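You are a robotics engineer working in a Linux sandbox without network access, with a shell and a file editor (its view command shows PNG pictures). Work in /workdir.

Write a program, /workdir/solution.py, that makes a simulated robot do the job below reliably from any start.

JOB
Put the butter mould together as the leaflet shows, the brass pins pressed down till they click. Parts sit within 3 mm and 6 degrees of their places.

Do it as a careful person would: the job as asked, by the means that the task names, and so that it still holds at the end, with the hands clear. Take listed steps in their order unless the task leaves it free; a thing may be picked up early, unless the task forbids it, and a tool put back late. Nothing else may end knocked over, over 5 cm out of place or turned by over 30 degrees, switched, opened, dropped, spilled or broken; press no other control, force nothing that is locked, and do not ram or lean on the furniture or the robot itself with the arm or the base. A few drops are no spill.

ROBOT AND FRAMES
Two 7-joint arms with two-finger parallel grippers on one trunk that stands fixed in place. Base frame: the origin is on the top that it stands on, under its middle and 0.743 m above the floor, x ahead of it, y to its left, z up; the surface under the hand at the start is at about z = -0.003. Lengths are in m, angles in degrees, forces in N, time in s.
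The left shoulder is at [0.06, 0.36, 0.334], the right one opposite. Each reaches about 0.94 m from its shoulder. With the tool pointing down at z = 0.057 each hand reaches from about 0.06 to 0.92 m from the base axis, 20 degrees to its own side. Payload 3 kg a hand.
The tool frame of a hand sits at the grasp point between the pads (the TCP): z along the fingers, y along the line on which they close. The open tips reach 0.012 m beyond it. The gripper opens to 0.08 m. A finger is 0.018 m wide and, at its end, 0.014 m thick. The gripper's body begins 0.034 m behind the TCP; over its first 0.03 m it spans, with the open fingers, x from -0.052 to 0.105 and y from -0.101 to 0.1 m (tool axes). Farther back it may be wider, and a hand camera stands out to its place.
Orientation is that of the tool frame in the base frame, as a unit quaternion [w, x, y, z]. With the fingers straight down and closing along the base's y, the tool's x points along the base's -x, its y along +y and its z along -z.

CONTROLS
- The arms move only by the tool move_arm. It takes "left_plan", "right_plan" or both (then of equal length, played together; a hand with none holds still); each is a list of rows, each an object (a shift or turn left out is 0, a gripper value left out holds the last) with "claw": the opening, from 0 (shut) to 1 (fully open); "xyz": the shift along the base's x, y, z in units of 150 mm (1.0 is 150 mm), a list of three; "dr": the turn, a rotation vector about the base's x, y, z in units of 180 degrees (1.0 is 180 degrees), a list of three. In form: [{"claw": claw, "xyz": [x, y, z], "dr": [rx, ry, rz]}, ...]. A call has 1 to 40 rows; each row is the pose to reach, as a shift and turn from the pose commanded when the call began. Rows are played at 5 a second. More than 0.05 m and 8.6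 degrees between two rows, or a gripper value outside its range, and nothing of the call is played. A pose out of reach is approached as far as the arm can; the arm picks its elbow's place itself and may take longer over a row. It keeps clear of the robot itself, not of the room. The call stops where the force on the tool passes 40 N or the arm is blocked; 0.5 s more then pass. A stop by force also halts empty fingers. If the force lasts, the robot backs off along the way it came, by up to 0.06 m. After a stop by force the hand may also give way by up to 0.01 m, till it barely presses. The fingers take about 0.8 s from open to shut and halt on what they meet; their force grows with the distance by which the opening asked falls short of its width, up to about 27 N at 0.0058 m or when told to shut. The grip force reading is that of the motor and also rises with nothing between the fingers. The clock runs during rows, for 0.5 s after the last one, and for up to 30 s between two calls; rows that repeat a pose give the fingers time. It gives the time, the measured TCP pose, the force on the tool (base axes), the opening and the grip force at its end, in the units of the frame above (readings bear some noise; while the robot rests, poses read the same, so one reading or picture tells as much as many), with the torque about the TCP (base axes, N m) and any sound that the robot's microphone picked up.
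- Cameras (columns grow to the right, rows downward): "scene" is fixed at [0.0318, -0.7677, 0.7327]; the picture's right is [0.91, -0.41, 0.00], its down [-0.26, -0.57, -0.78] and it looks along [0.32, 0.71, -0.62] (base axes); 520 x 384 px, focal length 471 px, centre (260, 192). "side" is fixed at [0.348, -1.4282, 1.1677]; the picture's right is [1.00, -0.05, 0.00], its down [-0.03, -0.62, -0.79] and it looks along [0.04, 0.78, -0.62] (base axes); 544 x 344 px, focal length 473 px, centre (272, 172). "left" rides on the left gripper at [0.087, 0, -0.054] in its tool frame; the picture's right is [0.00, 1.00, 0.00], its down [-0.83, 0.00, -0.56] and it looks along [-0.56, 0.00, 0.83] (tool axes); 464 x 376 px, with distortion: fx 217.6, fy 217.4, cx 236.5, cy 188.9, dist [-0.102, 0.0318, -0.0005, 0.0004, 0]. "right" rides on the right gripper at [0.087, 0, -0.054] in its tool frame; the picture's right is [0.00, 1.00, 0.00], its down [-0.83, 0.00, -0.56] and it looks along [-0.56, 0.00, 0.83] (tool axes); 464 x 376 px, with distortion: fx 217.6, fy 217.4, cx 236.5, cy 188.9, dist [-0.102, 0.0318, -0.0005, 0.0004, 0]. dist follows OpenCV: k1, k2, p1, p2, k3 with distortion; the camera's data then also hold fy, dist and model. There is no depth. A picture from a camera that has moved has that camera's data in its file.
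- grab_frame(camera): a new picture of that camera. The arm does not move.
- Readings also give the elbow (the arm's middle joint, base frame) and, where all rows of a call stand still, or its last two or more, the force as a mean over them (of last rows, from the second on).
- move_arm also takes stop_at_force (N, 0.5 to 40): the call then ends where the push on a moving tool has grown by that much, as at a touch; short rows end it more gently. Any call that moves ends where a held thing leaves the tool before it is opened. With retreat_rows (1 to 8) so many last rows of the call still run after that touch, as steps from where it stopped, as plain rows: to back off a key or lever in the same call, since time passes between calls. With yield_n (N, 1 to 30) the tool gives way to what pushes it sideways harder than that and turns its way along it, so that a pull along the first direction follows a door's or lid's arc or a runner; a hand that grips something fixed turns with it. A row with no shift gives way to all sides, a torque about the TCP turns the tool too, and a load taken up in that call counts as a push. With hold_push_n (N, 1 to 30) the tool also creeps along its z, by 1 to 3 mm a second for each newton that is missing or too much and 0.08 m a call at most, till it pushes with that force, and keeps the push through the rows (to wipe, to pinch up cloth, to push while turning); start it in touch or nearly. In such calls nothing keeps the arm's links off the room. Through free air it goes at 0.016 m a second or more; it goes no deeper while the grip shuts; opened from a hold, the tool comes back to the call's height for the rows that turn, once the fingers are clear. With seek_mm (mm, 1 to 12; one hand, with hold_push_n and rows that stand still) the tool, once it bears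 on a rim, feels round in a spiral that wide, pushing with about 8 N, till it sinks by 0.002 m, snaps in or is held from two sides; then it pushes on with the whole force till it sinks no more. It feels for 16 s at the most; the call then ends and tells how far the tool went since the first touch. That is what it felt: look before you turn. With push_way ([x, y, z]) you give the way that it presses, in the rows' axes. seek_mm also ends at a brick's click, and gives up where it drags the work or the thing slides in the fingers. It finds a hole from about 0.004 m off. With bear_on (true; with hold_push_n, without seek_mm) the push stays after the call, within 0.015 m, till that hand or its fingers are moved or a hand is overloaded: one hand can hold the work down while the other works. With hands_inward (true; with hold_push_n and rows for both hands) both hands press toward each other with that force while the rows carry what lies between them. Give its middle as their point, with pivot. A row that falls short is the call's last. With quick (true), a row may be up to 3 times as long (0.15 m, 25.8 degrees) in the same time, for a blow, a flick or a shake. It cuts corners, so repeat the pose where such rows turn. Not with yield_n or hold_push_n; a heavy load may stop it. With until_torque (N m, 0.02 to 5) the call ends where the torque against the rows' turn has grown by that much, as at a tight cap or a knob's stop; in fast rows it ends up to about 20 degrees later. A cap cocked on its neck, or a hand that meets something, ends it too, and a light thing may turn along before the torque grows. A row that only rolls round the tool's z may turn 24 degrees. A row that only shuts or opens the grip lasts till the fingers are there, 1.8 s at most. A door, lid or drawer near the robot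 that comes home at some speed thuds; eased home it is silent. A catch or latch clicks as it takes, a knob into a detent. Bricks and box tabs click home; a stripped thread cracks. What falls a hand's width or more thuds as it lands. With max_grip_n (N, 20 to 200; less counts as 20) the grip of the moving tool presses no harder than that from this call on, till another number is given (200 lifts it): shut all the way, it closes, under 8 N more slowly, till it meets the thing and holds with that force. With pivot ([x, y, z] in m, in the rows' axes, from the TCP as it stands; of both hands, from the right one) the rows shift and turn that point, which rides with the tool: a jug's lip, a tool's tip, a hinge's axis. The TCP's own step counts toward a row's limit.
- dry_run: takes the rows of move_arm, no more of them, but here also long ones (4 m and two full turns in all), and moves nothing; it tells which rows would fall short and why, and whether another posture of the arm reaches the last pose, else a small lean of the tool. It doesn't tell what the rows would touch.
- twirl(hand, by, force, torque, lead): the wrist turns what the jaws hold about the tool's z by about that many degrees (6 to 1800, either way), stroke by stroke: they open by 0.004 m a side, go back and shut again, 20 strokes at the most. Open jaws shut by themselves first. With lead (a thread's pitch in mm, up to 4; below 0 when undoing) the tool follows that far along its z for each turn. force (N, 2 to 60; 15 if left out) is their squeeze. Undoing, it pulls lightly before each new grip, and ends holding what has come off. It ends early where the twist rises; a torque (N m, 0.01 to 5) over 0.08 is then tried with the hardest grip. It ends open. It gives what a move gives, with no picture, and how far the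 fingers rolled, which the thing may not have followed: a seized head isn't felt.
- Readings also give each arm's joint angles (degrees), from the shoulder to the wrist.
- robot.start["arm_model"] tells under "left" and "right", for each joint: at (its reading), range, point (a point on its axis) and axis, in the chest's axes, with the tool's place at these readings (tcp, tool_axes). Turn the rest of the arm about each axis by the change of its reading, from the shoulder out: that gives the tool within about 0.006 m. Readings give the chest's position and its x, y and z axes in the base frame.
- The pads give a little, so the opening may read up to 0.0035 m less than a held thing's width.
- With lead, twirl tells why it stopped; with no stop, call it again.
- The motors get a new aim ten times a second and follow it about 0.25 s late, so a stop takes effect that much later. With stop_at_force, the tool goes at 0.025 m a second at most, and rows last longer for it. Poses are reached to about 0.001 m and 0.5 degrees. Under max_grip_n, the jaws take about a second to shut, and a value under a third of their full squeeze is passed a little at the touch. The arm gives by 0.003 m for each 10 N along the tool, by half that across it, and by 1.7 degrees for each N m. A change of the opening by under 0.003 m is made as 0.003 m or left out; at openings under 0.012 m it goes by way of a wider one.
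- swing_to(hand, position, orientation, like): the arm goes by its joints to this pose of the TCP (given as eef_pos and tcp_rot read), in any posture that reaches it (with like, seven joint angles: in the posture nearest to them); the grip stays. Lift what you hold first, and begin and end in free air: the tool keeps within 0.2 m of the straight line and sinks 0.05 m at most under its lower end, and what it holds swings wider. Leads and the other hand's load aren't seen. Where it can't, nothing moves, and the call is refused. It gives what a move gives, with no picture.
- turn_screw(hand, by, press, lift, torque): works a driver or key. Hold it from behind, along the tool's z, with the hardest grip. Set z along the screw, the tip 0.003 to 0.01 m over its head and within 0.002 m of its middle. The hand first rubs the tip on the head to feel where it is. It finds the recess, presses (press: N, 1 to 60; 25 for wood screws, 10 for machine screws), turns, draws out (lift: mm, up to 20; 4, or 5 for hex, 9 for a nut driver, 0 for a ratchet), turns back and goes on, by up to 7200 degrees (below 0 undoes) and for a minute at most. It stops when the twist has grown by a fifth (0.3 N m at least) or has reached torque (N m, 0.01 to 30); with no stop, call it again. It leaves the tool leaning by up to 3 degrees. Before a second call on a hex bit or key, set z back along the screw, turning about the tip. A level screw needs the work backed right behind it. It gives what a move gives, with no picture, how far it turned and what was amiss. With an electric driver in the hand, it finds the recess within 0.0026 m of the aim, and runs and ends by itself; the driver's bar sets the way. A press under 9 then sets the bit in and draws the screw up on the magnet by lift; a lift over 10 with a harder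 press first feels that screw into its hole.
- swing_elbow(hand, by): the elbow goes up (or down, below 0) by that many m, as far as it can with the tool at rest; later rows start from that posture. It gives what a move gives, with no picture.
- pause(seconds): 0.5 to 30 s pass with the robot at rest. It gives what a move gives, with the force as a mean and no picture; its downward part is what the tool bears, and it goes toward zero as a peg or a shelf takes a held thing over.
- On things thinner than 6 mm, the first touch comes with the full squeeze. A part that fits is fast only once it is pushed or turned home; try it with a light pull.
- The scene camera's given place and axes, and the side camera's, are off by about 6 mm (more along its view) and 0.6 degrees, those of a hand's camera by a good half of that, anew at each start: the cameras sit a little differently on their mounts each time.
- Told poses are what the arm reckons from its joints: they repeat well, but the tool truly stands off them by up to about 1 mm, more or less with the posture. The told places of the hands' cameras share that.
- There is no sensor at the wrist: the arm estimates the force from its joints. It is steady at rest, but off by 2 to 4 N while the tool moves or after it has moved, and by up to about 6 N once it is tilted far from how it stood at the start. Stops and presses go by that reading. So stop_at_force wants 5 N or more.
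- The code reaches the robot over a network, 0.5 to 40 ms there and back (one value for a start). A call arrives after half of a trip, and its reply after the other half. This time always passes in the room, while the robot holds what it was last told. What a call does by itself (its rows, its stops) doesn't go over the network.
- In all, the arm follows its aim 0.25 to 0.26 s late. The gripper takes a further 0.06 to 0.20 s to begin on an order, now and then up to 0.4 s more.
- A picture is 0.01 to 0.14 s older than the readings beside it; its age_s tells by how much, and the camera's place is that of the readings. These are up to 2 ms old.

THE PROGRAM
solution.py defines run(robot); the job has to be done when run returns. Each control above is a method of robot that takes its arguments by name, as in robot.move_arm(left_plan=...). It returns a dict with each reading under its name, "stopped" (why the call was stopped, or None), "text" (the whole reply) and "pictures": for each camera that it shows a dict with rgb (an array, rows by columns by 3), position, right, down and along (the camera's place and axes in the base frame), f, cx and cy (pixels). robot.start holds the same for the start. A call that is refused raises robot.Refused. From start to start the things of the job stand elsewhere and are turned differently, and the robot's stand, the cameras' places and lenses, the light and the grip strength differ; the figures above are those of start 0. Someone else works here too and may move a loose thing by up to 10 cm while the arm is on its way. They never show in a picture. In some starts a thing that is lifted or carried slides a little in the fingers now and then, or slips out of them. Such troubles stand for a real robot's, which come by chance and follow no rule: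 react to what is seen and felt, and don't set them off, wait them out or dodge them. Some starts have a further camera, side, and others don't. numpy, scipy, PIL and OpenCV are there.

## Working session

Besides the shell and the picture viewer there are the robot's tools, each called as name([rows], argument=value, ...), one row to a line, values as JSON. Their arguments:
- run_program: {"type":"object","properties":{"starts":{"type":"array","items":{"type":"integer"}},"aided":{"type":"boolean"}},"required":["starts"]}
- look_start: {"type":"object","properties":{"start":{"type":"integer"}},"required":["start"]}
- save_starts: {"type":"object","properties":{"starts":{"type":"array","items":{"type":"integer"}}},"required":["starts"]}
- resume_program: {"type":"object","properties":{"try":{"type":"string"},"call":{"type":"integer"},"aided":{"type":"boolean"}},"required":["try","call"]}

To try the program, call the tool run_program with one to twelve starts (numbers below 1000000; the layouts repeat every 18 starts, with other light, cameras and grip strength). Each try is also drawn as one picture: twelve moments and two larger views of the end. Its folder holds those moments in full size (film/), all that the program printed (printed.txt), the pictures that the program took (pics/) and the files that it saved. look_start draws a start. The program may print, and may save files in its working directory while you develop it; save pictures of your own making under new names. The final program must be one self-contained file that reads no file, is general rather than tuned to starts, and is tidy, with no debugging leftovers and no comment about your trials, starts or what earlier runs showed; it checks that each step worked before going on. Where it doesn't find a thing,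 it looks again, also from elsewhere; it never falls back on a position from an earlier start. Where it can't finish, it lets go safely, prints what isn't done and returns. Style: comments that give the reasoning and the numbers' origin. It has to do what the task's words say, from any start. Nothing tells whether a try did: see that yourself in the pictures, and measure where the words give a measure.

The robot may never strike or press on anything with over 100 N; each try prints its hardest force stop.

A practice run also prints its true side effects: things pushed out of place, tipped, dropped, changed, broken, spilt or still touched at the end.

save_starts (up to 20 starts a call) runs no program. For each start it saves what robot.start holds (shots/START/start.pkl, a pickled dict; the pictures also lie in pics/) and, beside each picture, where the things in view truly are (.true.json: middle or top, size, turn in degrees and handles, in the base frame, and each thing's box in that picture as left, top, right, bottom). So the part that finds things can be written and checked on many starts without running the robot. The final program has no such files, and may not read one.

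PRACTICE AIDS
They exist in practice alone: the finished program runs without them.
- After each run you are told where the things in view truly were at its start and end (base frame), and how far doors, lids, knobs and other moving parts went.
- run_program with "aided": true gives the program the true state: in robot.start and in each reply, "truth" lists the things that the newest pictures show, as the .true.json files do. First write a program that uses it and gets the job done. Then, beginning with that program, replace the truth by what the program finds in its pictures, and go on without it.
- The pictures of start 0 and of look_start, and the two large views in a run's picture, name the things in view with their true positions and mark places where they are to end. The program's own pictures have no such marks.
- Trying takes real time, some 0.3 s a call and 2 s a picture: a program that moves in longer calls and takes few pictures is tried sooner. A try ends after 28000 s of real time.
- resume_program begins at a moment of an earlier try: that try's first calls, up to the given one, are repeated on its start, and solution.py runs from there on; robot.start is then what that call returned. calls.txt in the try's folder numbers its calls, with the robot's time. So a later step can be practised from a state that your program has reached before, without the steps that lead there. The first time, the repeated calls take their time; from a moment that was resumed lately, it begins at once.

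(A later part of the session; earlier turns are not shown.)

View /workdir/dev/a.png

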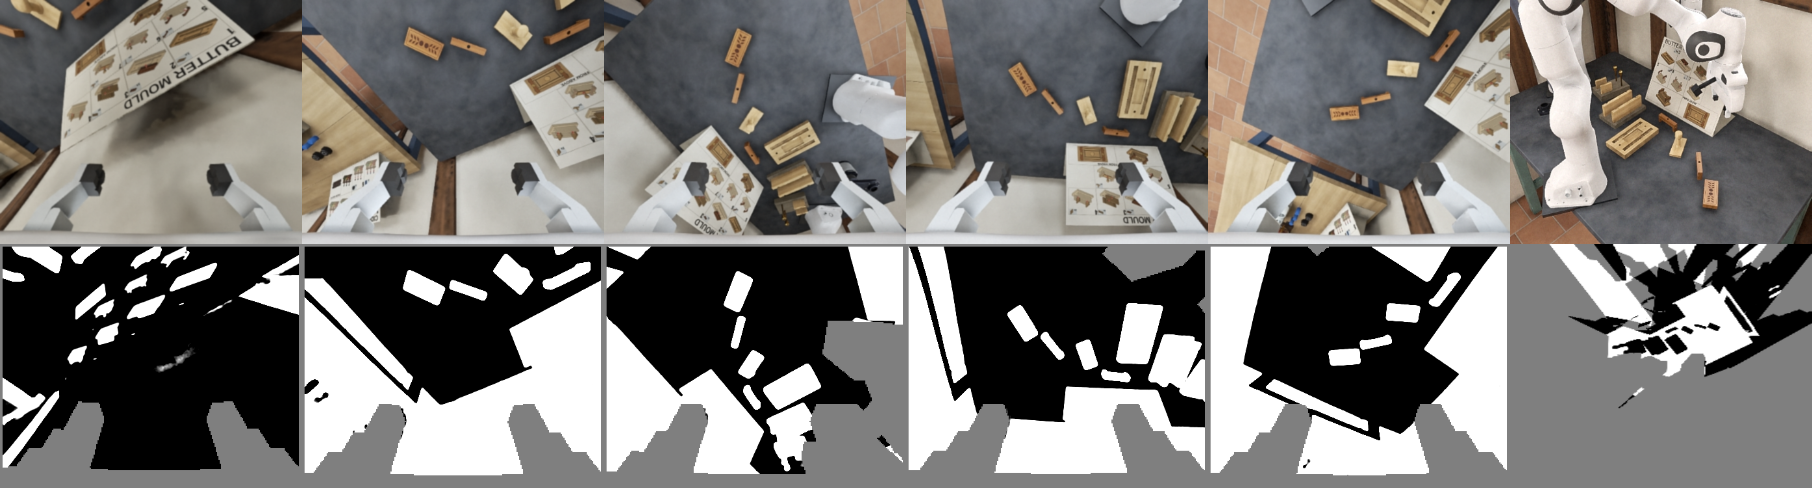

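```bash
cd /workdir && cp -r src src_v8 && wc -l src/*.py && grep -n "def " src/c_vision.py src/e_job.py && sed -n '/^class View/,/^def wires/p' src/c_vision.py && sed -n '/def find_table/,/def candidates/p' src/c_vision.py
```

```text
   150 src/a_geom.py
   174 src/b_shapes.py
   592 src/c_vision.py
   341 src/d_arm.py
   785 src/e_job.py
    41 src/x_collect.py
    35 src/x_drops.py
    19 src/x_guard.py
    12 src/x_resume.py
    21 src/x_slips.py
    19 src/x_wig.py
    50 src/z_rec.py
  2239 total
src/c_vision.py:5:def play(shift_mm, turn_degrees):
src/c_vision.py:26:    def __init__(self, parent, rest, freedom):
src/c_vision.py:29:    def put(self, parent, rest, freedom, hinge=None):
src/c_vision.py:32:    def hand_to(self, parent, freedom):
src/c_vision.py:36:    def carrier(self):
src/c_vision.py:40:    def hinge(self):
src/c_vision.py:44:    def local(self):
src/c_vision.py:48:    def T(self):
src/c_vision.py:51:    def rides_on(self, other):
src/c_vision.py:56:    def __init__(self, shape, parent, rest, freedom):
src/c_vision.py:62:    def boxes(self):
src/c_vision.py:66:    def middle(self):
src/c_vision.py:70:def gap_to(things, points):
src/c_vision.py:75:def sample(image, pixels, how=cv2.INTER_LINEAR):
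src/c_vision.py:85:    def __init__(self, picture, mount, robot_boxes):
src/c_vision.py:115:    def T(self):
src/c_vision.py:118:    def project(self, points):
src/c_vision.py:127:    def rays_of(self, pixels):
src/c_vision.py:132:    def depth_of(self, boxes):
src/c_vision.py:142:    def behind(self, points, things):
src/c_vision.py:150:    def edges(self, thing, things, reach):
src/c_vision.py:176:        def across(steps, aside=0):
src/c_vision.py:202:    def layer(self, image, points):
src/c_vision.py:205:    def lines(self):
src/c_vision.py:216:def wires(views, centre, radius):
src/c_vision.py:223:    def support(ends, k):
src/c_vision.py:230:    def votes(shares):
src/c_vision.py:252:def poses_on(shape, edges, count):
src/c_vision.py:254:    def dotted(lines, step):
src/c_vision.py:275:def pin_poses(views, ground, radius, known):
src/c_vision.py:287:    def yellowness(points):
src/c_vision.py:313:    def __init__(self):
src/c_vision.py:317:    def group(self, thing):
src/c_vision.py:321:    def adjust(self, views, free, reaches=(8, 5, 3, 2, 2)):
src/c_vision.py:348:    def match(self, things, views, apart=()):
src/c_vision.py:361:    def floor(self, centre, cells, cell):
src/c_vision.py:367:    def find_table(self, views):
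src/c_vision.py:383:    def template(self, thing, cell):
src/c_vision.py:404:    def unexplained(self, view, known):
src/c_vision.py:412:    def candidates(self, thing, views, centre, radius, widest):
src/c_vision.py:443:    def overlaps(self, thing):
src/c_vision.py:447:    def best_of(self, thing, starts, views, reaches, count=1):
src/c_vision.py:459:    def find(self, thing, views, centre, radius, widest=180):
src/c_vision.py:467:    def guesses(self, thing, others, views, centre, radius):
src/c_vision.py:469:        def free(points):
src/c_vision.py:490:    def locate(self, thing, views, centre, radius):
src/c_vision.py:514:    def check_grooves(self, side, views):
src/c_vision.py:537:    def track(self, thing, view):
src/c_vision.py:560:    def follow(self, part, views):
src/c_vision.py:569:        def fit(freedom, *starts):
src/e_job.py:28:def is_at(part, seat):
src/e_job.py:34:    def __init__(self, robot):
src/e_job.py:50:    def other(self, arm):
src/e_job.py:53:    def load(self, arm):
src/e_job.py:56:    def on_tool(self, arm):
src/e_job.py:60:    def obstacles(self, arm, other_links=None, without=None):
src/e_job.py:69:    def rate(self, arm, targets, obstacles):
src/e_job.py:78:    def swing(self, arm, goal):
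src/e_job.py:81:    def park(self, arm, keep_clear):
src/e_job.py:103:    def make_way(self, arm, goal):
src/e_job.py:108:        def gap():
src/e_job.py:117:    def travel(self, arm, goal):
src/e_job.py:123:    def picture(self, arm):
src/e_job.py:128:    def look_at(self, point, distance, arms, slant=0, heading=None):
src/e_job.py:144:    def look_across(self, arm):
src/e_job.py:164:    def overview(self, heading=None):
src/e_job.py:173:    def survey(self, attempt):
src/e_job.py:194:        def discover(shape, freedom, enough):
src/e_job.py:230:    def observe(self, arm, wanted):
src/e_job.py:246:    def doubt(self, thing, setback=None):
src/e_job.py:250:    def unseat(self, part):
src/e_job.py:258:    def seek(self, thing, centre, last_round=False):
src/e_job.py:296:    def reach(self, arm, part, T, tools, widths):
src/e_job.py:323:    def surroundings(self, thing):
src/e_job.py:326:    def free_places(self, part):
src/e_job.py:336:    def plan(self, parts, seats):
src/e_job.py:357:        def puts(support, spot):
src/e_job.py:363:        def carries(support, spot, put, extra):
src/e_job.py:403:    def plan_drag(self, support, slot, shape):
src/e_job.py:439:    def plan_nudge(self, part):
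src/e_job.py:475:    def check_grip(self, arm):
src/e_job.py:484:    def grip(self, carry):
src/e_job.py:515:    def ungrip(self, arm):
src/e_job.py:523:    def drag(self, carry):
src/e_job.py:536:    def nudge(self, nudge):
src/e_job.py:547:    def take(self, carry):
src/e_job.py:559:    def aim(self, arm, view, again):
src/e_job.py:572:    def lead_in(self, part, spot):
src/e_job.py:584:    def put(self, carry):
src/e_job.py:590:        def over(height, lead=pose()):
src/e_job.py:622:    def press(self, pin):
src/e_job.py:656:    def inspect(self, views, newest=None):
src/e_job.py:673:    def rise(self):
src/e_job.py:680:    def advance(self):
src/e_job.py:712:    def persist(self, tries, step, *arguments):
src/e_job.py:730:    def missing(self):
src/e_job.py:737:    def assemble(self):
src/e_job.py:743:    def let_go(self, arm):
src/e_job.py:753:    def finish(self):
src/e_job.py:765:def run(robot):
class View(Frame):
    """A hand camera's picture. Its own offset is the error of the arm's told pose."""

    def __init__(self, picture, mount, robot_boxes):
        axes = Rotation.from_matrix(np.c_[picture["right"], picture["down"], picture["along"]]).as_matrix()
        super().__init__(None, pose(picture["position"], axes), play(0.4, 0.09))
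        self.mount, self.lens = mount, np.array(picture["dist"], float)
        self.focal, self.centre = np.array([picture["f"], picture["fy"]]), np.array([picture["cx"], picture["cy"]])
        self.image = cv2.GaussianBlur(picture["rgb"].astype(np.float32), (0, 0), 0.6)
        height, width = self.image.shape[:2]
        coarse = np.dstack(np.meshgrid(np.arange(0.5, width, 2), np.arange(0.5, height, 2)))
        self.rays = self.rays_of(coarse).T.astype(np.float32)
        self.free_depth = np.pad(self.depth_of(robot_boxes)[4:-4, 4:-4], 4)

        # Colours are taken relative to the table's grey: the darker of the nearly neutral pixels.
        logs = np.log(cv2.GaussianBlur(self.image, (0, 0), 0.8) + 10)
        neutral = logs[self.free_depth > 8]
        warmth = neutral[:, 0] - neutral[:, 2]
        neutral = neutral[warmth < np.percentile(warmth, 5) + 0.2]
        grey = np.median(neutral[neutral[:, 1] <= np.percentile(neutral[:, 1], 60)], 0)
        red, green, blue = cv2.split(logs - grey)
        warmth = red - blue  # table within 0.08, walls and leaflet 0.1, drainers 0.25, wood and brass more
        wood = np.clip((warmth - 0.11) / 0.1, 0, 1)
        reddish = np.clip(((red - green) / np.maximum(warmth, 0.01) - 0.33) / 0.08, 0, 1)  # pale 0.32, red 0.42
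        light = np.clip((warmth + 0.12 * green - 0.08) / 0.06, 0, 1)
        white = np.clip((0.35 - warmth) / 0.1, 0, 1) * (blue > 0.3)
        # For each colour, from 1 where a pixel has it to 0 where it shows the table.
        self.evidence = {"yellow": wood * (1 - 0.25 * reddish), "red": wood * (0.6 + 0.4 * reddish),
                         "brass": np.clip((green - blue - 0.3) / 0.2, 0, 1),  # wood 0.2 to 0.5, brass 0.45 to 1
                         "light": light, "paper": light * (1 + white) / 2}  # its drawings look like wood
        self.gold = np.clip(150 * (green - blue), 0, 255)  # brass mirrors light and dark, but keeps this hue

    @property
    def T(self):
        return self.rest @ from_vector(self.mount.offset + self.offset)

    def project(self, points):
        """Pixel indices and depths. The told centre counts from a pixel's corner, hence the half."""
        x, y, depth = np.moveaxis(apply(inv(self.T), points), -1, 0)
        x, y = (np.where(depth > 0.01, np.clip(c / np.maximum(depth, 0.01), -3, 3), 3) for c in (x, y))
        k1, k2, p1, p2, k3 = self.lens
        r = x * x + y * y
        gain = 1 + r * (k1 + r * (k2 + r * k3)) + 2 * (p1 * y + p2 * x)
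        return np.stack([x * gain + p2 * r, y * gain + p1 * r], -1) * self.focal + self.centre - 0.5, depth

    def rays_of(self, pixels):
        """The points at unit depth that these pixels show, in the camera's axes."""
        bent = ((pixels + 0.5 - self.centre) / self.focal).reshape(-1, 1, 2)
        return np.c_[cv2.undistortPoints(bent, np.eye(3), self.lens)[:, 0], np.ones(len(bent))]

    def depth_of(self, boxes):
        """The depth at which each pixel's ray meets one of the boxes; 9 m where it meets none."""
        depth = np.full(self.rays.shape[1], 9, np.float32)
        for T, size in zip((inv(boxes.T) @ self.T).astype(np.float32), boxes.size.astype(np.float32)):
            slowness = 1 / (T[:3, :3] @ self.rays + 1e-12)
            middle, half = -T[:3, 3:] * slowness, (size[:3, None] + size[3]) * abs(slowness)
            enters, leaves = (middle - half).max(0), (middle + half).min(0)
            depth = np.where((0 < enters) & (enters < leaves), np.minimum(depth, enters), depth)
        return depth.reshape(len(self.image) // 2, -1).repeat(2, 0).repeat(2, 1)

    def behind(self, points, things):
        """Which points the things hide."""
        hidden, eye = np.zeros(len(points), bool), self.T[:3, 3]
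        for thing in things:
            back = inv(thing.T)
            hidden |= thing.shape.hides(apply(back, eye), apply(back, points))
        return hidden

    def edges(self, thing, things, reach):
        """Look for the thing's edges within `reach` pixels of where its model puts them.

        For each model point: how many pixels outward the edge lies (miss), how clear it is
        (weight), by how many pixels a shift of the point would move it (slope), and whether
        the colours on its two sides are the expected ones.
        """
        T, eye = thing.T, self.T[:3, 3]
        points, along, outward = thing.shape.outline(apply(inv(T), eye), 3 / self.focal[0])
        points = apply(T, points)
        pixels, depth = self.project(points)
        column, row = np.clip(pixels + 0.5, 0, np.array(self.free_depth.shape[::-1]) - 1).astype(int).T
        seen = (0.011 < depth) & (depth < self.free_depth[row, column])
        if seen.any():
            nearer = points + (eye - points) * 2 * MM / depth[:, None]  # an edge that rests on something shows
            seen &= ~self.behind(nearer, [other for other in things if other is not thing])
        if not seen.any():
            return Edges(points[seen], points[seen], *np.zeros((3, 0)))
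        points, pixels = points[seen], pixels[seen]
        motion = (self.project(points[:, None] + 1e-5 * np.eye(3))[0] - pixels[:, None]) / 1e-5
        tangent = np.einsum("nij,ni->nj", motion, along[seen] @ T[:3, :3].T)
        tangent /= norm(tangent, axis=1, keepdims=True)
        normal = tangent[:, ::-1] * (1, -1)
        normal *= np.where(np.einsum("nij,ni,nj->n", motion, outward[seen] @ T[:3, :3].T, normal) < 0, -1, 1)[:, None]
        slopes = np.einsum("nij,nj->ni", motion, normal)

        def across(steps, aside=0):
            return (pixels + aside * tangent)[:, None] + steps[:, None] * normal[:, None]

        steps = np.arange(-reach - 1, reach + 1.1, 0.5)
        image = np.dstack([self.gold, self.image[..., 2]]) if thing.shape is PIN else self.image
        profile = sum(sample(image, across(steps, k), cv2.INTER_CUBIC) for k in (-1, 0, 1)) / 3
        change, steps = norm(profile[:, 2:] - profile[:, :-2], axis=2), steps[2:-2]
        peaks = (change[:, 1:-1] >= change[:, :-2]) & (change[:, 1:-1] > change[:, 2:])
        # Colour bleeds by about 2 pixels, so the outside is judged at 3.5.
        evidence = self.evidence[thing.shape.colour]
        if thing.shape is PIN:  # brass is yellower than whatever lies behind it
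            inside, outside = (sample(self.gold, across(steps + k)) for k in (-2.5, 3.5))
            colours = sample(evidence, across(steps - 2.5)) * np.clip((inside - outside) / 20, 0, 1)
        else:  # wood has the table behind it, or the wood of a known thing; the leaflet has any colour
            beside = eye + 9 * (points + 3.5 * slopes / (slopes ** 2).sum(1, keepdims=True) - eye)
            backed, printed = (self.behind(beside, [t for t in things if (t.shape is LEAFLET) == k])[:, None]
                               for k in (False, True))
            inside, outside = (sample(evidence, across(steps + k)) for k in (-1, 3.5))
            colours = inside * (1 - abs(np.minimum(2 * outside, 1) - backed) * (1 - 0.7 * printed))
        best = (peaks * change[:, 1:-1] * (0.1 + colours) * np.exp(-(steps / reach) ** 2)).argmax(1)
        rows = np.arange(len(points))
        before, peak, after = (change[rows, best + k] for k in range(3))
        misses = steps[best] + np.clip((before - after) / np.minimum(before - 2 * peak + after, -1e-6), -1, 1) / 4
        weights = np.clip((peak - 4) / 15, 0, 1) * peaks[rows, best]  # grain alone makes about 4 levels a pixel
        return Edges(points, slopes, misses, weights, colours[rows, best])

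    def layer(self, image, points):
        return sample(image, self.project(points)[0])

    def lines(self):
        """The straight edges of wood that are over 12 pixels long, as the rays to their ends."""
        detector = cv2.createLineSegmentDetector(scale=1, quant=1)
        red = np.sqrt(self.image[..., 0] * 255)  # the root lightens the shadows
        found = [detector.detect(image.astype(np.uint8))[0] for image in (red, self.gold)] + [np.zeros(4)]
        ends = np.concatenate([each.reshape(-1, 2, 2) for each in found if each is not None])
        wood = cv2.dilate(self.evidence["yellow"] * (self.free_depth > 8), np.ones((5, 5)))
        wanted = (norm(BOTH @ ends, axis=1) > 12) & (sample(wood, ends.mean(1)[None])[0] > 0.7)
        return unit(self.rays_of(ends) @ self.T[:3, :3].T).reshape(-1, 2, 3)[wanted]


def wires(views, centre, radius):
    def find_table(self, views):
        """Lay the table's rectangle over its colour, in a map of 1 cm cells round the robot."""
        floor = apply(pose((0, 0, self.table.T[2, 3])), np.dstack(np.mgrid[-150:151, -150:151, :1]) * 0.01)
        dark = np.zeros(floor.shape[:2], np.float32)
        for view in views:  # things can hide the table but not feign it, so seeing it counts double
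            dark += view.layer((2 - 3 * view.evidence["light"]) * (view.free_depth > 8), floor)
        dark, best = dark.clip(-1, 1), []
        for yaw in np.arange(-90, 90, 0.5):
            turned_map = cv2.warpAffine(dark, cv2.getRotationMatrix2D((150, 150), -yaw, 1), dark.shape)
            fill = cv2.blur(turned_map, np.round(TABLE[::-1] / 0.01).astype(int))[150:]  # the robot is on its near half
            i, j = np.unravel_index(fill.argmax(), fill.shape)
            best.append((fill.max(), turn("z", yaw) @ pose((i * 0.01, j * 0.01 - 1.5, 0))))
        fill, self.table.rest = max(best, key=lambda entry: entry[0])
        self.dark = dark  #DEV
        return fill

    def template(self, thing, cell):
        """Points on top of the group (weights adding up to 1) and in a ring round it (to -1).

        Rows are x, y from the thing, height over the table, weight.
        """
        origin = self.table.T @ pose((*thing.rest[:2, 3], 0))
        group = [(member.shape, inv(origin) @ member.T) for member in self.group(thing)]
        corners, rim = np.vstack([apply(T, shape.corners) for shape, T in group]), np.array([4.5, 4.5, 0]) * cell
        grid = np.stack(np.meshgrid(*map(np.arange, corners.min(0) - rim, corners.max(0) + rim, [cell] * 3)), -1)
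        gaps = [shape.outside(apply(inv(T), grid.reshape(-1, 3))) for shape, T in group]
        solid = np.min(gaps, 0).reshape(grid.shape[:3]) < cell / 4
        top, covered = (solid * grid[..., 2]).max(2), solid.any(2).astype(np.uint8)
        ring = cv2.dilate(covered, np.ones((7, 7))) > cv2.dilate(covered, np.ones((3, 3)))
        rows = []
        for where, height, weight, count in ((covered > 0, top, 1, 120), (ring, 0 * top, -0.5, 70),
                                             (ring, cv2.dilate(top, np.ones((7, 7))), -0.5, 70)):
            points = np.c_[grid[where][:, 0, :2], height[where]]
            points = points[np.random.default_rng(len(rows)).permutation(len(points))[:count]]
            rows.append(np.c_[points, np.full(len(points), weight / len(points))])
        return np.vstack(rows)

    def unexplained(self, view, known):
        """Mask of the pixels that look onto the table and show neither the robot nor a known thing."""
        top = Boxes(self.table.T[None], np.array([[*(TABLE / 2 - 0.02), MM, 0]]))
        mask = (view.free_depth > 8) & (view.depth_of(top) < 8)
        for thing in known:
            mask &= view.depth_of(grown(thing.boxes, 3 * MM)) > 8
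        return mask.astype(np.float32)

    def candidates(self, thing, views, centre, radius, widest):
```

```bash
cd /workdir && cat dev/tb1.py && sed -n '/def look_at/,/def observe/p' src/e_job.py
```

```text
from lib import *
D=pickle.load(open('tb.pkl','rb'))
def prep(k):
    L,T=D[k];j=Job(Fake(dict(L[0][2])));V=[];rd=dict(L[0][2])
    for n,kw,o in L:
        if n=='grab_frame':h=kw['camera'];V.append(View(o['pictures'][h],getattr(j,h).mount,joined([j.feet]+[Arm(None,a,rd).boxes for a in('left','right')])))
        else:rd.update(o)
    return j,V,T
def g(x):return cv2.cvtColor((np.clip(x,0,1)*255).astype(np.uint8),cv2.COLOR_GRAY2BGR)
if __name__=='__main__':
    j,V,T=prep(sys.argv[1]);print(j.scene.find_table(V),to_vector(j.scene.table.T))
    sp=D[sys.argv[1]][0][0][2]['pictures']['scene'];print({k:v for k,v in sp.items() if k!='rgb'})
    ims=[v.image[...,::-1].astype(np.uint8) for v in V]+[cv2.resize(sp['rgb'][...,::-1],(464,376))]+[g(np.where(v.free_depth>8,v.evidence['light'],.5)) for v in V]+[cv2.resize(g(j.scene.dark[::-1,::-1]/2+.5),(464,376))]
    sheet([cv2.resize(i,None,fx=.65,fy=.65) for i in ims],6)
    def look_at(self, point, distance, arms, slant=0, heading=None):
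        """A picture of the point by the best placed of the arms; the heading counts from its bearing."""
        penalty = abs(STANCES[:, 1] - slant) / 15 + 4 * (STANCES[:, 2] - 1)
        if heading is not None:
            penalty += abs((STANCES[:, 0] - heading + 180) % 360 - 180) / 30
        options = []
        for arm in arms:
            q, cost = self.rate(arm, arm.stances(point, distance), self.obstacles(arm, 1))
            options += zip(cost + penalty, q, itertools.repeat(arm))
        cost, q, arm = min(options, key=lambda option: option[0])
        if np.isfinite(cost):
            with suppress(Setback):  # the callers make do with fewer pictures
                self.travel(arm, q)
                return [self.picture(arm)]
        return []

    def look_across(self, arm):
        """A picture of the arm's load by the other hand, as nearly as may be along the line that the fingers close on.

        It shows what their own camera hardly can: how the part has pivoted between them.
        """
        other, part = self.other(arm), self.load(arm)
        point = apply(part.T, part.shape.middle / 2)
        targets = other.stances(point, 0.2)
        q, cost = self.rate(other, targets, self.obstacles(other))
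        cost += 8 * (1 - abs((targets @ CAMERA)[:, :3, 2] @ arm.T[:3, 1])) + 4 * (STANCES[:, 2] - 1)
        sights = moved(other.stances(point, 0) @ CAMERA, capsule((0, 0, 0), (0, 0, -0.2), 5 * MM))
        cost[clearance(sights, arm.boxes) < 0] += 8
        views = []
        if np.isfinite(cost.min()):
            with suppress(Setback):
                self.swing(other, q[cost.argmin()])
                views.append(self.picture(other))
            self.make_way(arm, arm.joints)
        return views

    def overview(self, heading=None):
        """Four pictures along the table; from 0.42 m each shows about 0.8 x 0.5 m."""
        stations = ((self.right, -0.45), (self.right, -0.1), (self.left, 0.4), (self.left, 0.1))
        views = []
        for arm, y in stations:
            point = apply(self.scene.table.T, (0, y, 0))
            views += self.look_at(point, 0.42, [arm], 0, heading) or self.look_at(point, 0.42, self.arms, 0, heading)
        return views

    def survey(self, attempt):
        """Find the table and all things, and calibrate the cameras on them."""
        scene, right = self.scene, self.right
        for arm in self.arms:
            arm.move(raised(arm.T, max(0.42 - arm.T[2, 3], 0)))  # well above the leaflet
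        views = [self.picture(arm) for arm in self.arms]
        # Till the walls are known only the right arm swings, drawn in over the table.
        bearing = np.clip(right.bearing(right.T[:3, 3]), -40, 40)
        for heading in np.array([90, 35, -30]) + 10 * attempt:
            target = right.out(bearing, 0.36, 0.45) @ turn("z", heading - bearing) @ turn("y", 10) @ DOWN
            q, cost = self.rate(right, target[None], self.obstacles(right))
            if np.isfinite(cost[0]):
                self.swing(right, q[0])
                views.append(self.picture(right))
        scene.things = []
        fill = scene.find_table(views)
        note('table', fill, to_vector(scene.table.T))  #DEV
        if fill < 0.15:
            raise Setback("the table was not found")
        centre = scene.table.T[:3, 3]

        def discover(shape, freedom, enough):
            thing = Thing(shape, scene.table, pose(), freedom)
            scene.things += [thing] + [Thing(part, thing, slot, SLOTTED) for part, slot in RACKS.get(shape, ())]
            match = scene.find(thing, views, centre, TABLE[1] / 2)
            note('discover', thing, match, np.round([r[0] for r in scene.results], 2))  #DEV
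            if match < enough:
                raise Setback(f"the {shape.name} was not found")
            thing.freedom = LYING
            return thing

        # Till the things are known, keep above the tallest of them, the leaflet.
        self.room = joined([ROOM, boxes_around([cuboid(*TABLE / MM, (0, 270))])])
        views += self.overview(None if attempt == 0 else 120 * attempt)
        scene.find_table(views)
        leaflet = discover(LEAFLET, LYING + play((0, 0, 2), 0), 0.1)  # its top does not show against the wall
        self.room = joined([ROOM, boxes_around([cuboid(*TABLE / MM, (0, 115))])])  # the next tallest are the pins
        note('table', to_vector(scene.table.T))  #DEV
        self.base = discover(BASE, LYING + play((0, 0, 10), 0), SEEN)
        for arm, heading in itertools.product(self.arms, (-70, 70)):
            views += self.look_at(self.base.middle, 0.27, [arm], 24, heading)
        unknowns = [scene.table, self.left.mount, self.right.mount]
        scene.adjust(views, unknowns + [self.base], (12, 8, 5, 3, 2))
        if scene.match([self.base], views)[0] < SURE:
            raise Setback("the pictures do not agree on the base")
        scene.adjust(views, [leaflet], (12, 8, 5, 3))
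        for shape in (LONG_DRAINER, SHORT_DRAINER, PRESSER, BLOCK, YOKE, YOKE):
            discover(shape, LYING, SEEN)
        scene.adjust(views, unknowns + scene.things[1:], (5, 3, 2, 2))
        scene.find(leaflet, views, centre, TABLE[1] / 2)  # surer now that all else is accounted for
        for thing in scene.things[1:]:
            scene.check_grooves(thing, views[5:])
            if thing.parent is scene.table and scene.match(scene.group(thing), views)[0] < SEEN:
                self.doubt(thing)  # it may have been moved between the pictures
        self.room = ROOM
        note('calibrated', *unknowns, *scene.things)  #DEV

    def observe(self, arm, wanted):
```

```bash
cd /workdir && sed -n 1,127p src/e_job.py && sed -n '/def rise/,$p' src/e_job.py
```

```text
# ---------------------------------------------------------------------------
# The job
# ---------------------------------------------------------------------------

HOVER = 0.12  # straight moves begin this far over a grip or seat: more than a pin's length
SPARE = 0.016  # the fingers open this much wider than the part
TOUCH = 8  # N; twice the error of the force reading
CATCH = 0.006  # a pin meets its catch this far from home
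PRESS = 31  # N; a push fit takes up to about 25, and the force reading may be off by 6
# Where to try a seat, in mm along and across the pads; the slots catch a part about 1 mm each way.
PECKS = [(0, 0), (0.3, 0), (-1.5, 0), (1.5, 0), (-3, 0), (3, 0), (0, -1.5), (0, 1.5)]
# A part that touches down within so many mm of home is in (6 if not listed). On its slot's
# rim the block or a side stops at least 3.5 mm short, a pin on its catch 6 and beside its hole 14.
HOME = {BLOCK: 2.5, SIDE: 2.2, PIN: 10.5}
DETOUR = 5  # setting a part down to grip it anew costs as much as the most awkward direct grasp
# In the table's frame: its top, the walls' beams 2 cm behind it and 8 cm to its left, and the bench to its right.
ROOM = boxes_around([cuboid(3000, 3000, (-100, 0)), cuboid((435, 900), 3000, (0, 2000)),
                     cuboid(3000, (765, 1200), (0, 2000)), cuboid((-100, 900), (-2000, -830), (0, 350))])

# One carry: who takes which part how, and where on which support it goes; postures are those at HOVER.
Carry = namedtuple("Carry", "cost arm part grasp width start support spot end")
# The part stays in its slot and serves to drag what it sits in to the spot.
Drag = namedtuple("Drag", "cost arm part grasp width start spot")
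# The shut fingertips, set on the part or behind it, slide it by the shift.
Nudge = namedtuple("Nudge", "cost arm part tool start shift on_top")


def is_at(part, seat):
    """The job allows 3 mm and 6 degrees; a little of that is left for the error of measuring."""
    return any(not differs(seat @ E, part.local, 2.5 * MM, 5) for E in equal_turns(part.shape))


class Job:
    def __init__(self, robot):
        self.robot, readings = robot, dict(robot.start)
        self.arms = self.left, self.right = [Arm(robot, hand, readings) for hand in ("left", "right")]
        self.feet = joined([STAND] + [arm.chain.foot for arm in self.arms])
        self.scene = Scene()
        self.room = None  # boxes in the table's frame, once that is found
        self.base = None
        self.doubtful = {}  # things that have to be looked for before going on, and where
        self.origins = {}  # for each part that was taken: the parent, pose and freedom that it had
        self.seated = []
        self.confirmed = set()  # things that a search has found, and that have not been touched since
        self.unpressed = set()  # pins that stand on their catch
        self.chance = np.random.default_rng(0)

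    # -- getting about ------------------------------------------------------

    def other(self, arm):
        return self.left if arm is self.right else self.right

    def load(self, arm):
        return next((thing for thing in self.scene.things if thing.parent is arm), None)

    def on_tool(self, arm):
        part = self.load(arm)
        return joined([hand_boxes(arm.opening)] + ([moved(part.local, part.shape.boxes)] if part else []))

    def obstacles(self, arm, other_links=None, without=None):
        """All that the arm could hit. Of the other arm, which can make way, maybe only the first links."""
        # The robot's own guard keeps a hand about 1 cm off the other arm and over 3 cm off the feet.
        groups = [STAND, grown(some(self.other(arm).boxes, 0, other_links), 0.01)]
        groups += [grown(each.chain.foot, 0.035) for each in self.arms]
        groups += [grown(some(self.other(arm).boxes, 0, 1), 0.025)]  # its shoulder, however that is turned
        groups += [thing.boxes for thing in self.scene.things if thing.parent is not arm and thing is not without]
        return joined(groups + ([moved(self.scene.table.T, self.room)] if self.room else []))

    def rate(self, arm, targets, obstacles):
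        """Postures for these tool poses, and their costs; 4 cm of room are wanted."""
        q, cost = arm.chain.best(targets)
        possible = np.isfinite(cost)
        room = arm.chain.room(q[possible], self.on_tool(arm), obstacles)
        cost[possible] += np.where(room > 0, 150 * np.maximum(0.04 - room, 0), np.inf)
        cost[possible] += abs(q[possible] - arm.joints).max(1) / 4
        return np.nan_to_num(q), cost + arm.aversion(targets)

    def swing(self, arm, goal):
        arm.swing(goal, self.on_tool(arm), self.obstacles(arm))

    def park(self, arm, keep_clear):
        """Hold the hand away from the table's middle and the other arm, the shoulder turned off these boxes.

        An empty hand goes high. A load stays low and over the table, where a fall would do no harm.
        """
        other, outward, loaded = self.other(arm), np.sign(arm.chain.shoulder[1]), bool(self.load(arm))
        places = np.array(list(itertools.product(range(-70, 161, 10), (0.3, 0.38, 0.46, 0.54, 0.62),
                                                 (0.24, 0.3) if loaded else (0.45, 0.55, 0.65, 0.75))))
        targets = np.array([arm.out(*place * (outward, 1, 1)) @ DOWN for place in places])
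        q, cost = self.rate(arm, targets, joined([self.obstacles(arm), grown(keep_clear, 0.025)]))
        on_table = apply(inv(self.scene.table.T), targets[:, :3, 3])[:, :2]
        cost += 15 * np.maximum(0.5 - norm(on_table, axis=1), 0)
        cost += 15 * np.maximum(0.85 - norm(targets[:, :2, 3] - other.chain.shoulder[:2], axis=1), 0)
        cost += 100 * loaded * np.maximum(abs(on_table) - TABLE / 2 + 0.17, 0).sum(1)
        cost += abs(q[:, 0]) / 2 + 8 * np.maximum(places[:, 1] - 0.46, 0)
        shoulders = some(arm.chain.boxes(q, self.on_tool(arm)), 1, 5)
        cost -= 300 * clearance(shoulders, joined([keep_clear, other.boxes]), 0.04)
        if np.isinf(cost.min()):
            raise Setback(f"the {arm.hand} arm cannot make way")
        self.swing(arm, q[cost.argmin()])
        arm.parked = True

    def make_way(self, arm, goal):
        """Get the other arm out of the way of this posture, and of going down from there."""
        other, (T, size) = self.other(arm), arm.chain.boxes(goal, self.on_tool(arm))
        wanted = joined([Boxes(raised(T[0], -depth), size) for depth in (0, HOVER)])

        def gap():
            return clearance(moved(pose()[None], some(other.boxes, 1)), wanted)[0]

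        if not other.parked or gap() < 0.03:
            with suppress(Setback):
                self.park(other, wanted)
        if gap() < 0.008:
            raise arm.failure(arm.chain.forward(goal)[0], "has the other one in its way")

    def travel(self, arm, goal):
        self.make_way(arm, goal)
        self.swing(arm, goal)

    # -- looking ------------------------------------------------------------

    def picture(self, arm):
        arm.readings.update(self.robot.pause(seconds=0.5))  # pictures lag the readings, so come to rest first
        picture = self.robot.grab_frame(camera=arm.hand)["pictures"][arm.hand]
        return View(picture, arm.mount, joined([self.feet, self.left.boxes, self.right.boxes]))

    def rise(self):
        """Bring the hands straight up out of the work."""
        for arm in self.arms:
            missing = self.scene.table.T[2, 3] + 0.2 - arm.T[2, 3]
            if missing > 0.01:
                arm.move(raised(arm.T, min(missing, HOVER)), 0.02)

    def advance(self):
        """Clear up one doubt, or make one press, carry or shift towards the first step that is not done."""
        if self.doubtful:
            thing, centre = next(iter(self.doubtful.items()))
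            self.seek(thing, centre)
            self.confirmed.add(thing)
            return self.doubtful.pop(thing)
        if self.unpressed:
            return self.press(*self.unpressed)
        shape, seats = self.missing()[0]
        for arm in self.arms:
            if self.load(arm) and self.load(arm).shape is not shape:  # an earlier step has come undone
                return self.let_go(arm)
        parts = [t for t in self.scene.things if t.shape is shape and t not in self.seated]
        begun = [part for part in parts if part in self.origins]
        carry = self.plan([part for part in begun if part.parent in self.arms] or begun or parts, seats)
        arm, part = carry.arm, carry.part
        note('plan', arm.hand, part, carry.cost, type(carry).__name__, *((carry.shift, carry.on_top, carry.tool[2, 2]) if isinstance(carry, Nudge) else (carry.width, (part.T @ carry.grasp)[2, 2], (carry.spot @ carry.grasp)[2, 2], 'seat' if getattr(carry, 'support', 0) is self.base else 'TABLE', carry.spot[:3, 3], carry.spot[2, :3])))  #DEV
        if isinstance(carry, Drag):
            return self.drag(carry)
        if isinstance(carry, Nudge):
            return self.nudge(carry)
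        if not self.load(arm):
            self.take(carry)
        self.put(carry)
        if carry.support is self.base:
            self.seated.append(part)
            if shape is not PIN:
                self.inspect([self.observe(arm, self.base)], part)
            elif not arm.clicked:
                self.unpressed.add(part)

    def persist(self, tries, step, *arguments):
        """Do a step, beginning it anew after a setback. The last try's setback is passed on."""
        for left in reversed(range(tries)):
            try:
                return step(*arguments)
            except (Setback, self.robot.Refused) as setback:
                note('SETBACK', str(setback))  #DEV
                reason = setback
            try:
                for arm in self.arms:
                    self.check_grip(arm)
            except Setback as slip:
                reason = slip
            if not left:
                raise reason
            print(f"Setback: {reason}.")
            self.rise()

    def missing(self):
        """The leaflet's steps that are still to do, each with its empty seats."""
        steps = [(shape, [seat for seat in seats if not any(
            part.shape is shape and norm((part.rest - seat)[:3, 3]) < 0.01 for part in self.seated)])
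            for shape, seats in STEPS]
        return [step for step in steps if step[1]]

    def assemble(self):
        for _ in range(70):  # ten parts, and room for detours and repairs
            if self.doubtful or self.unpressed or self.missing():
                self.persist(6, self.advance)
                self.rise()

    def let_go(self, arm):
        """Set a load down on a free spot, or else on whatever is under it."""
        with suppress(Setback, self.robot.Refused):
            self.put(self.plan([self.load(arm)], []))
        if self.load(arm):
            arm.move(raised(arm.T, -arm.T[2, 3]), 0.005, stop_at_force=TOUCH)
            self.load(arm).hand_to(self.scene.table, LYING)
            self.ungrip(arm)
        self.rise()

    def finish(self):
        """Empty the hands and take them away from the mould."""
        for arm in self.arms:
            if self.load(arm):
                self.let_go(arm)
        self.rise()
        for arm in self.arms:
            with suppress(Setback):
                if not arm.parked:
                    self.park(arm, self.base.boxes)


def run(robot):
    job = Job(robot)
    for attempt in range(4):
        try:
            job.survey(attempt)
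            break
        except (Setback, robot.Refused) as setback:
            print(f"Setback: {setback}.")
    else:
        print("Not done: nothing was put together, since not all things were found.")
        return
    if SURVEY_ONLY: return  #DEV
    try:
        job.assemble()
    except (Setback, robot.Refused) as setback:
        print(f"Giving up: {setback}.")
    finally:
        job.finish()
    left = [f"placing the {shape.name}" for shape, _ in job.missing()] + ["pressing a pin home" for _ in job.unpressed]
    left += [f"checking the {thing.shape.name}" for thing in job.doubtful if thing in job.seated]
    print(f"Not done: {', '.join(left)}." if left else "The butter mould is put together.")
```

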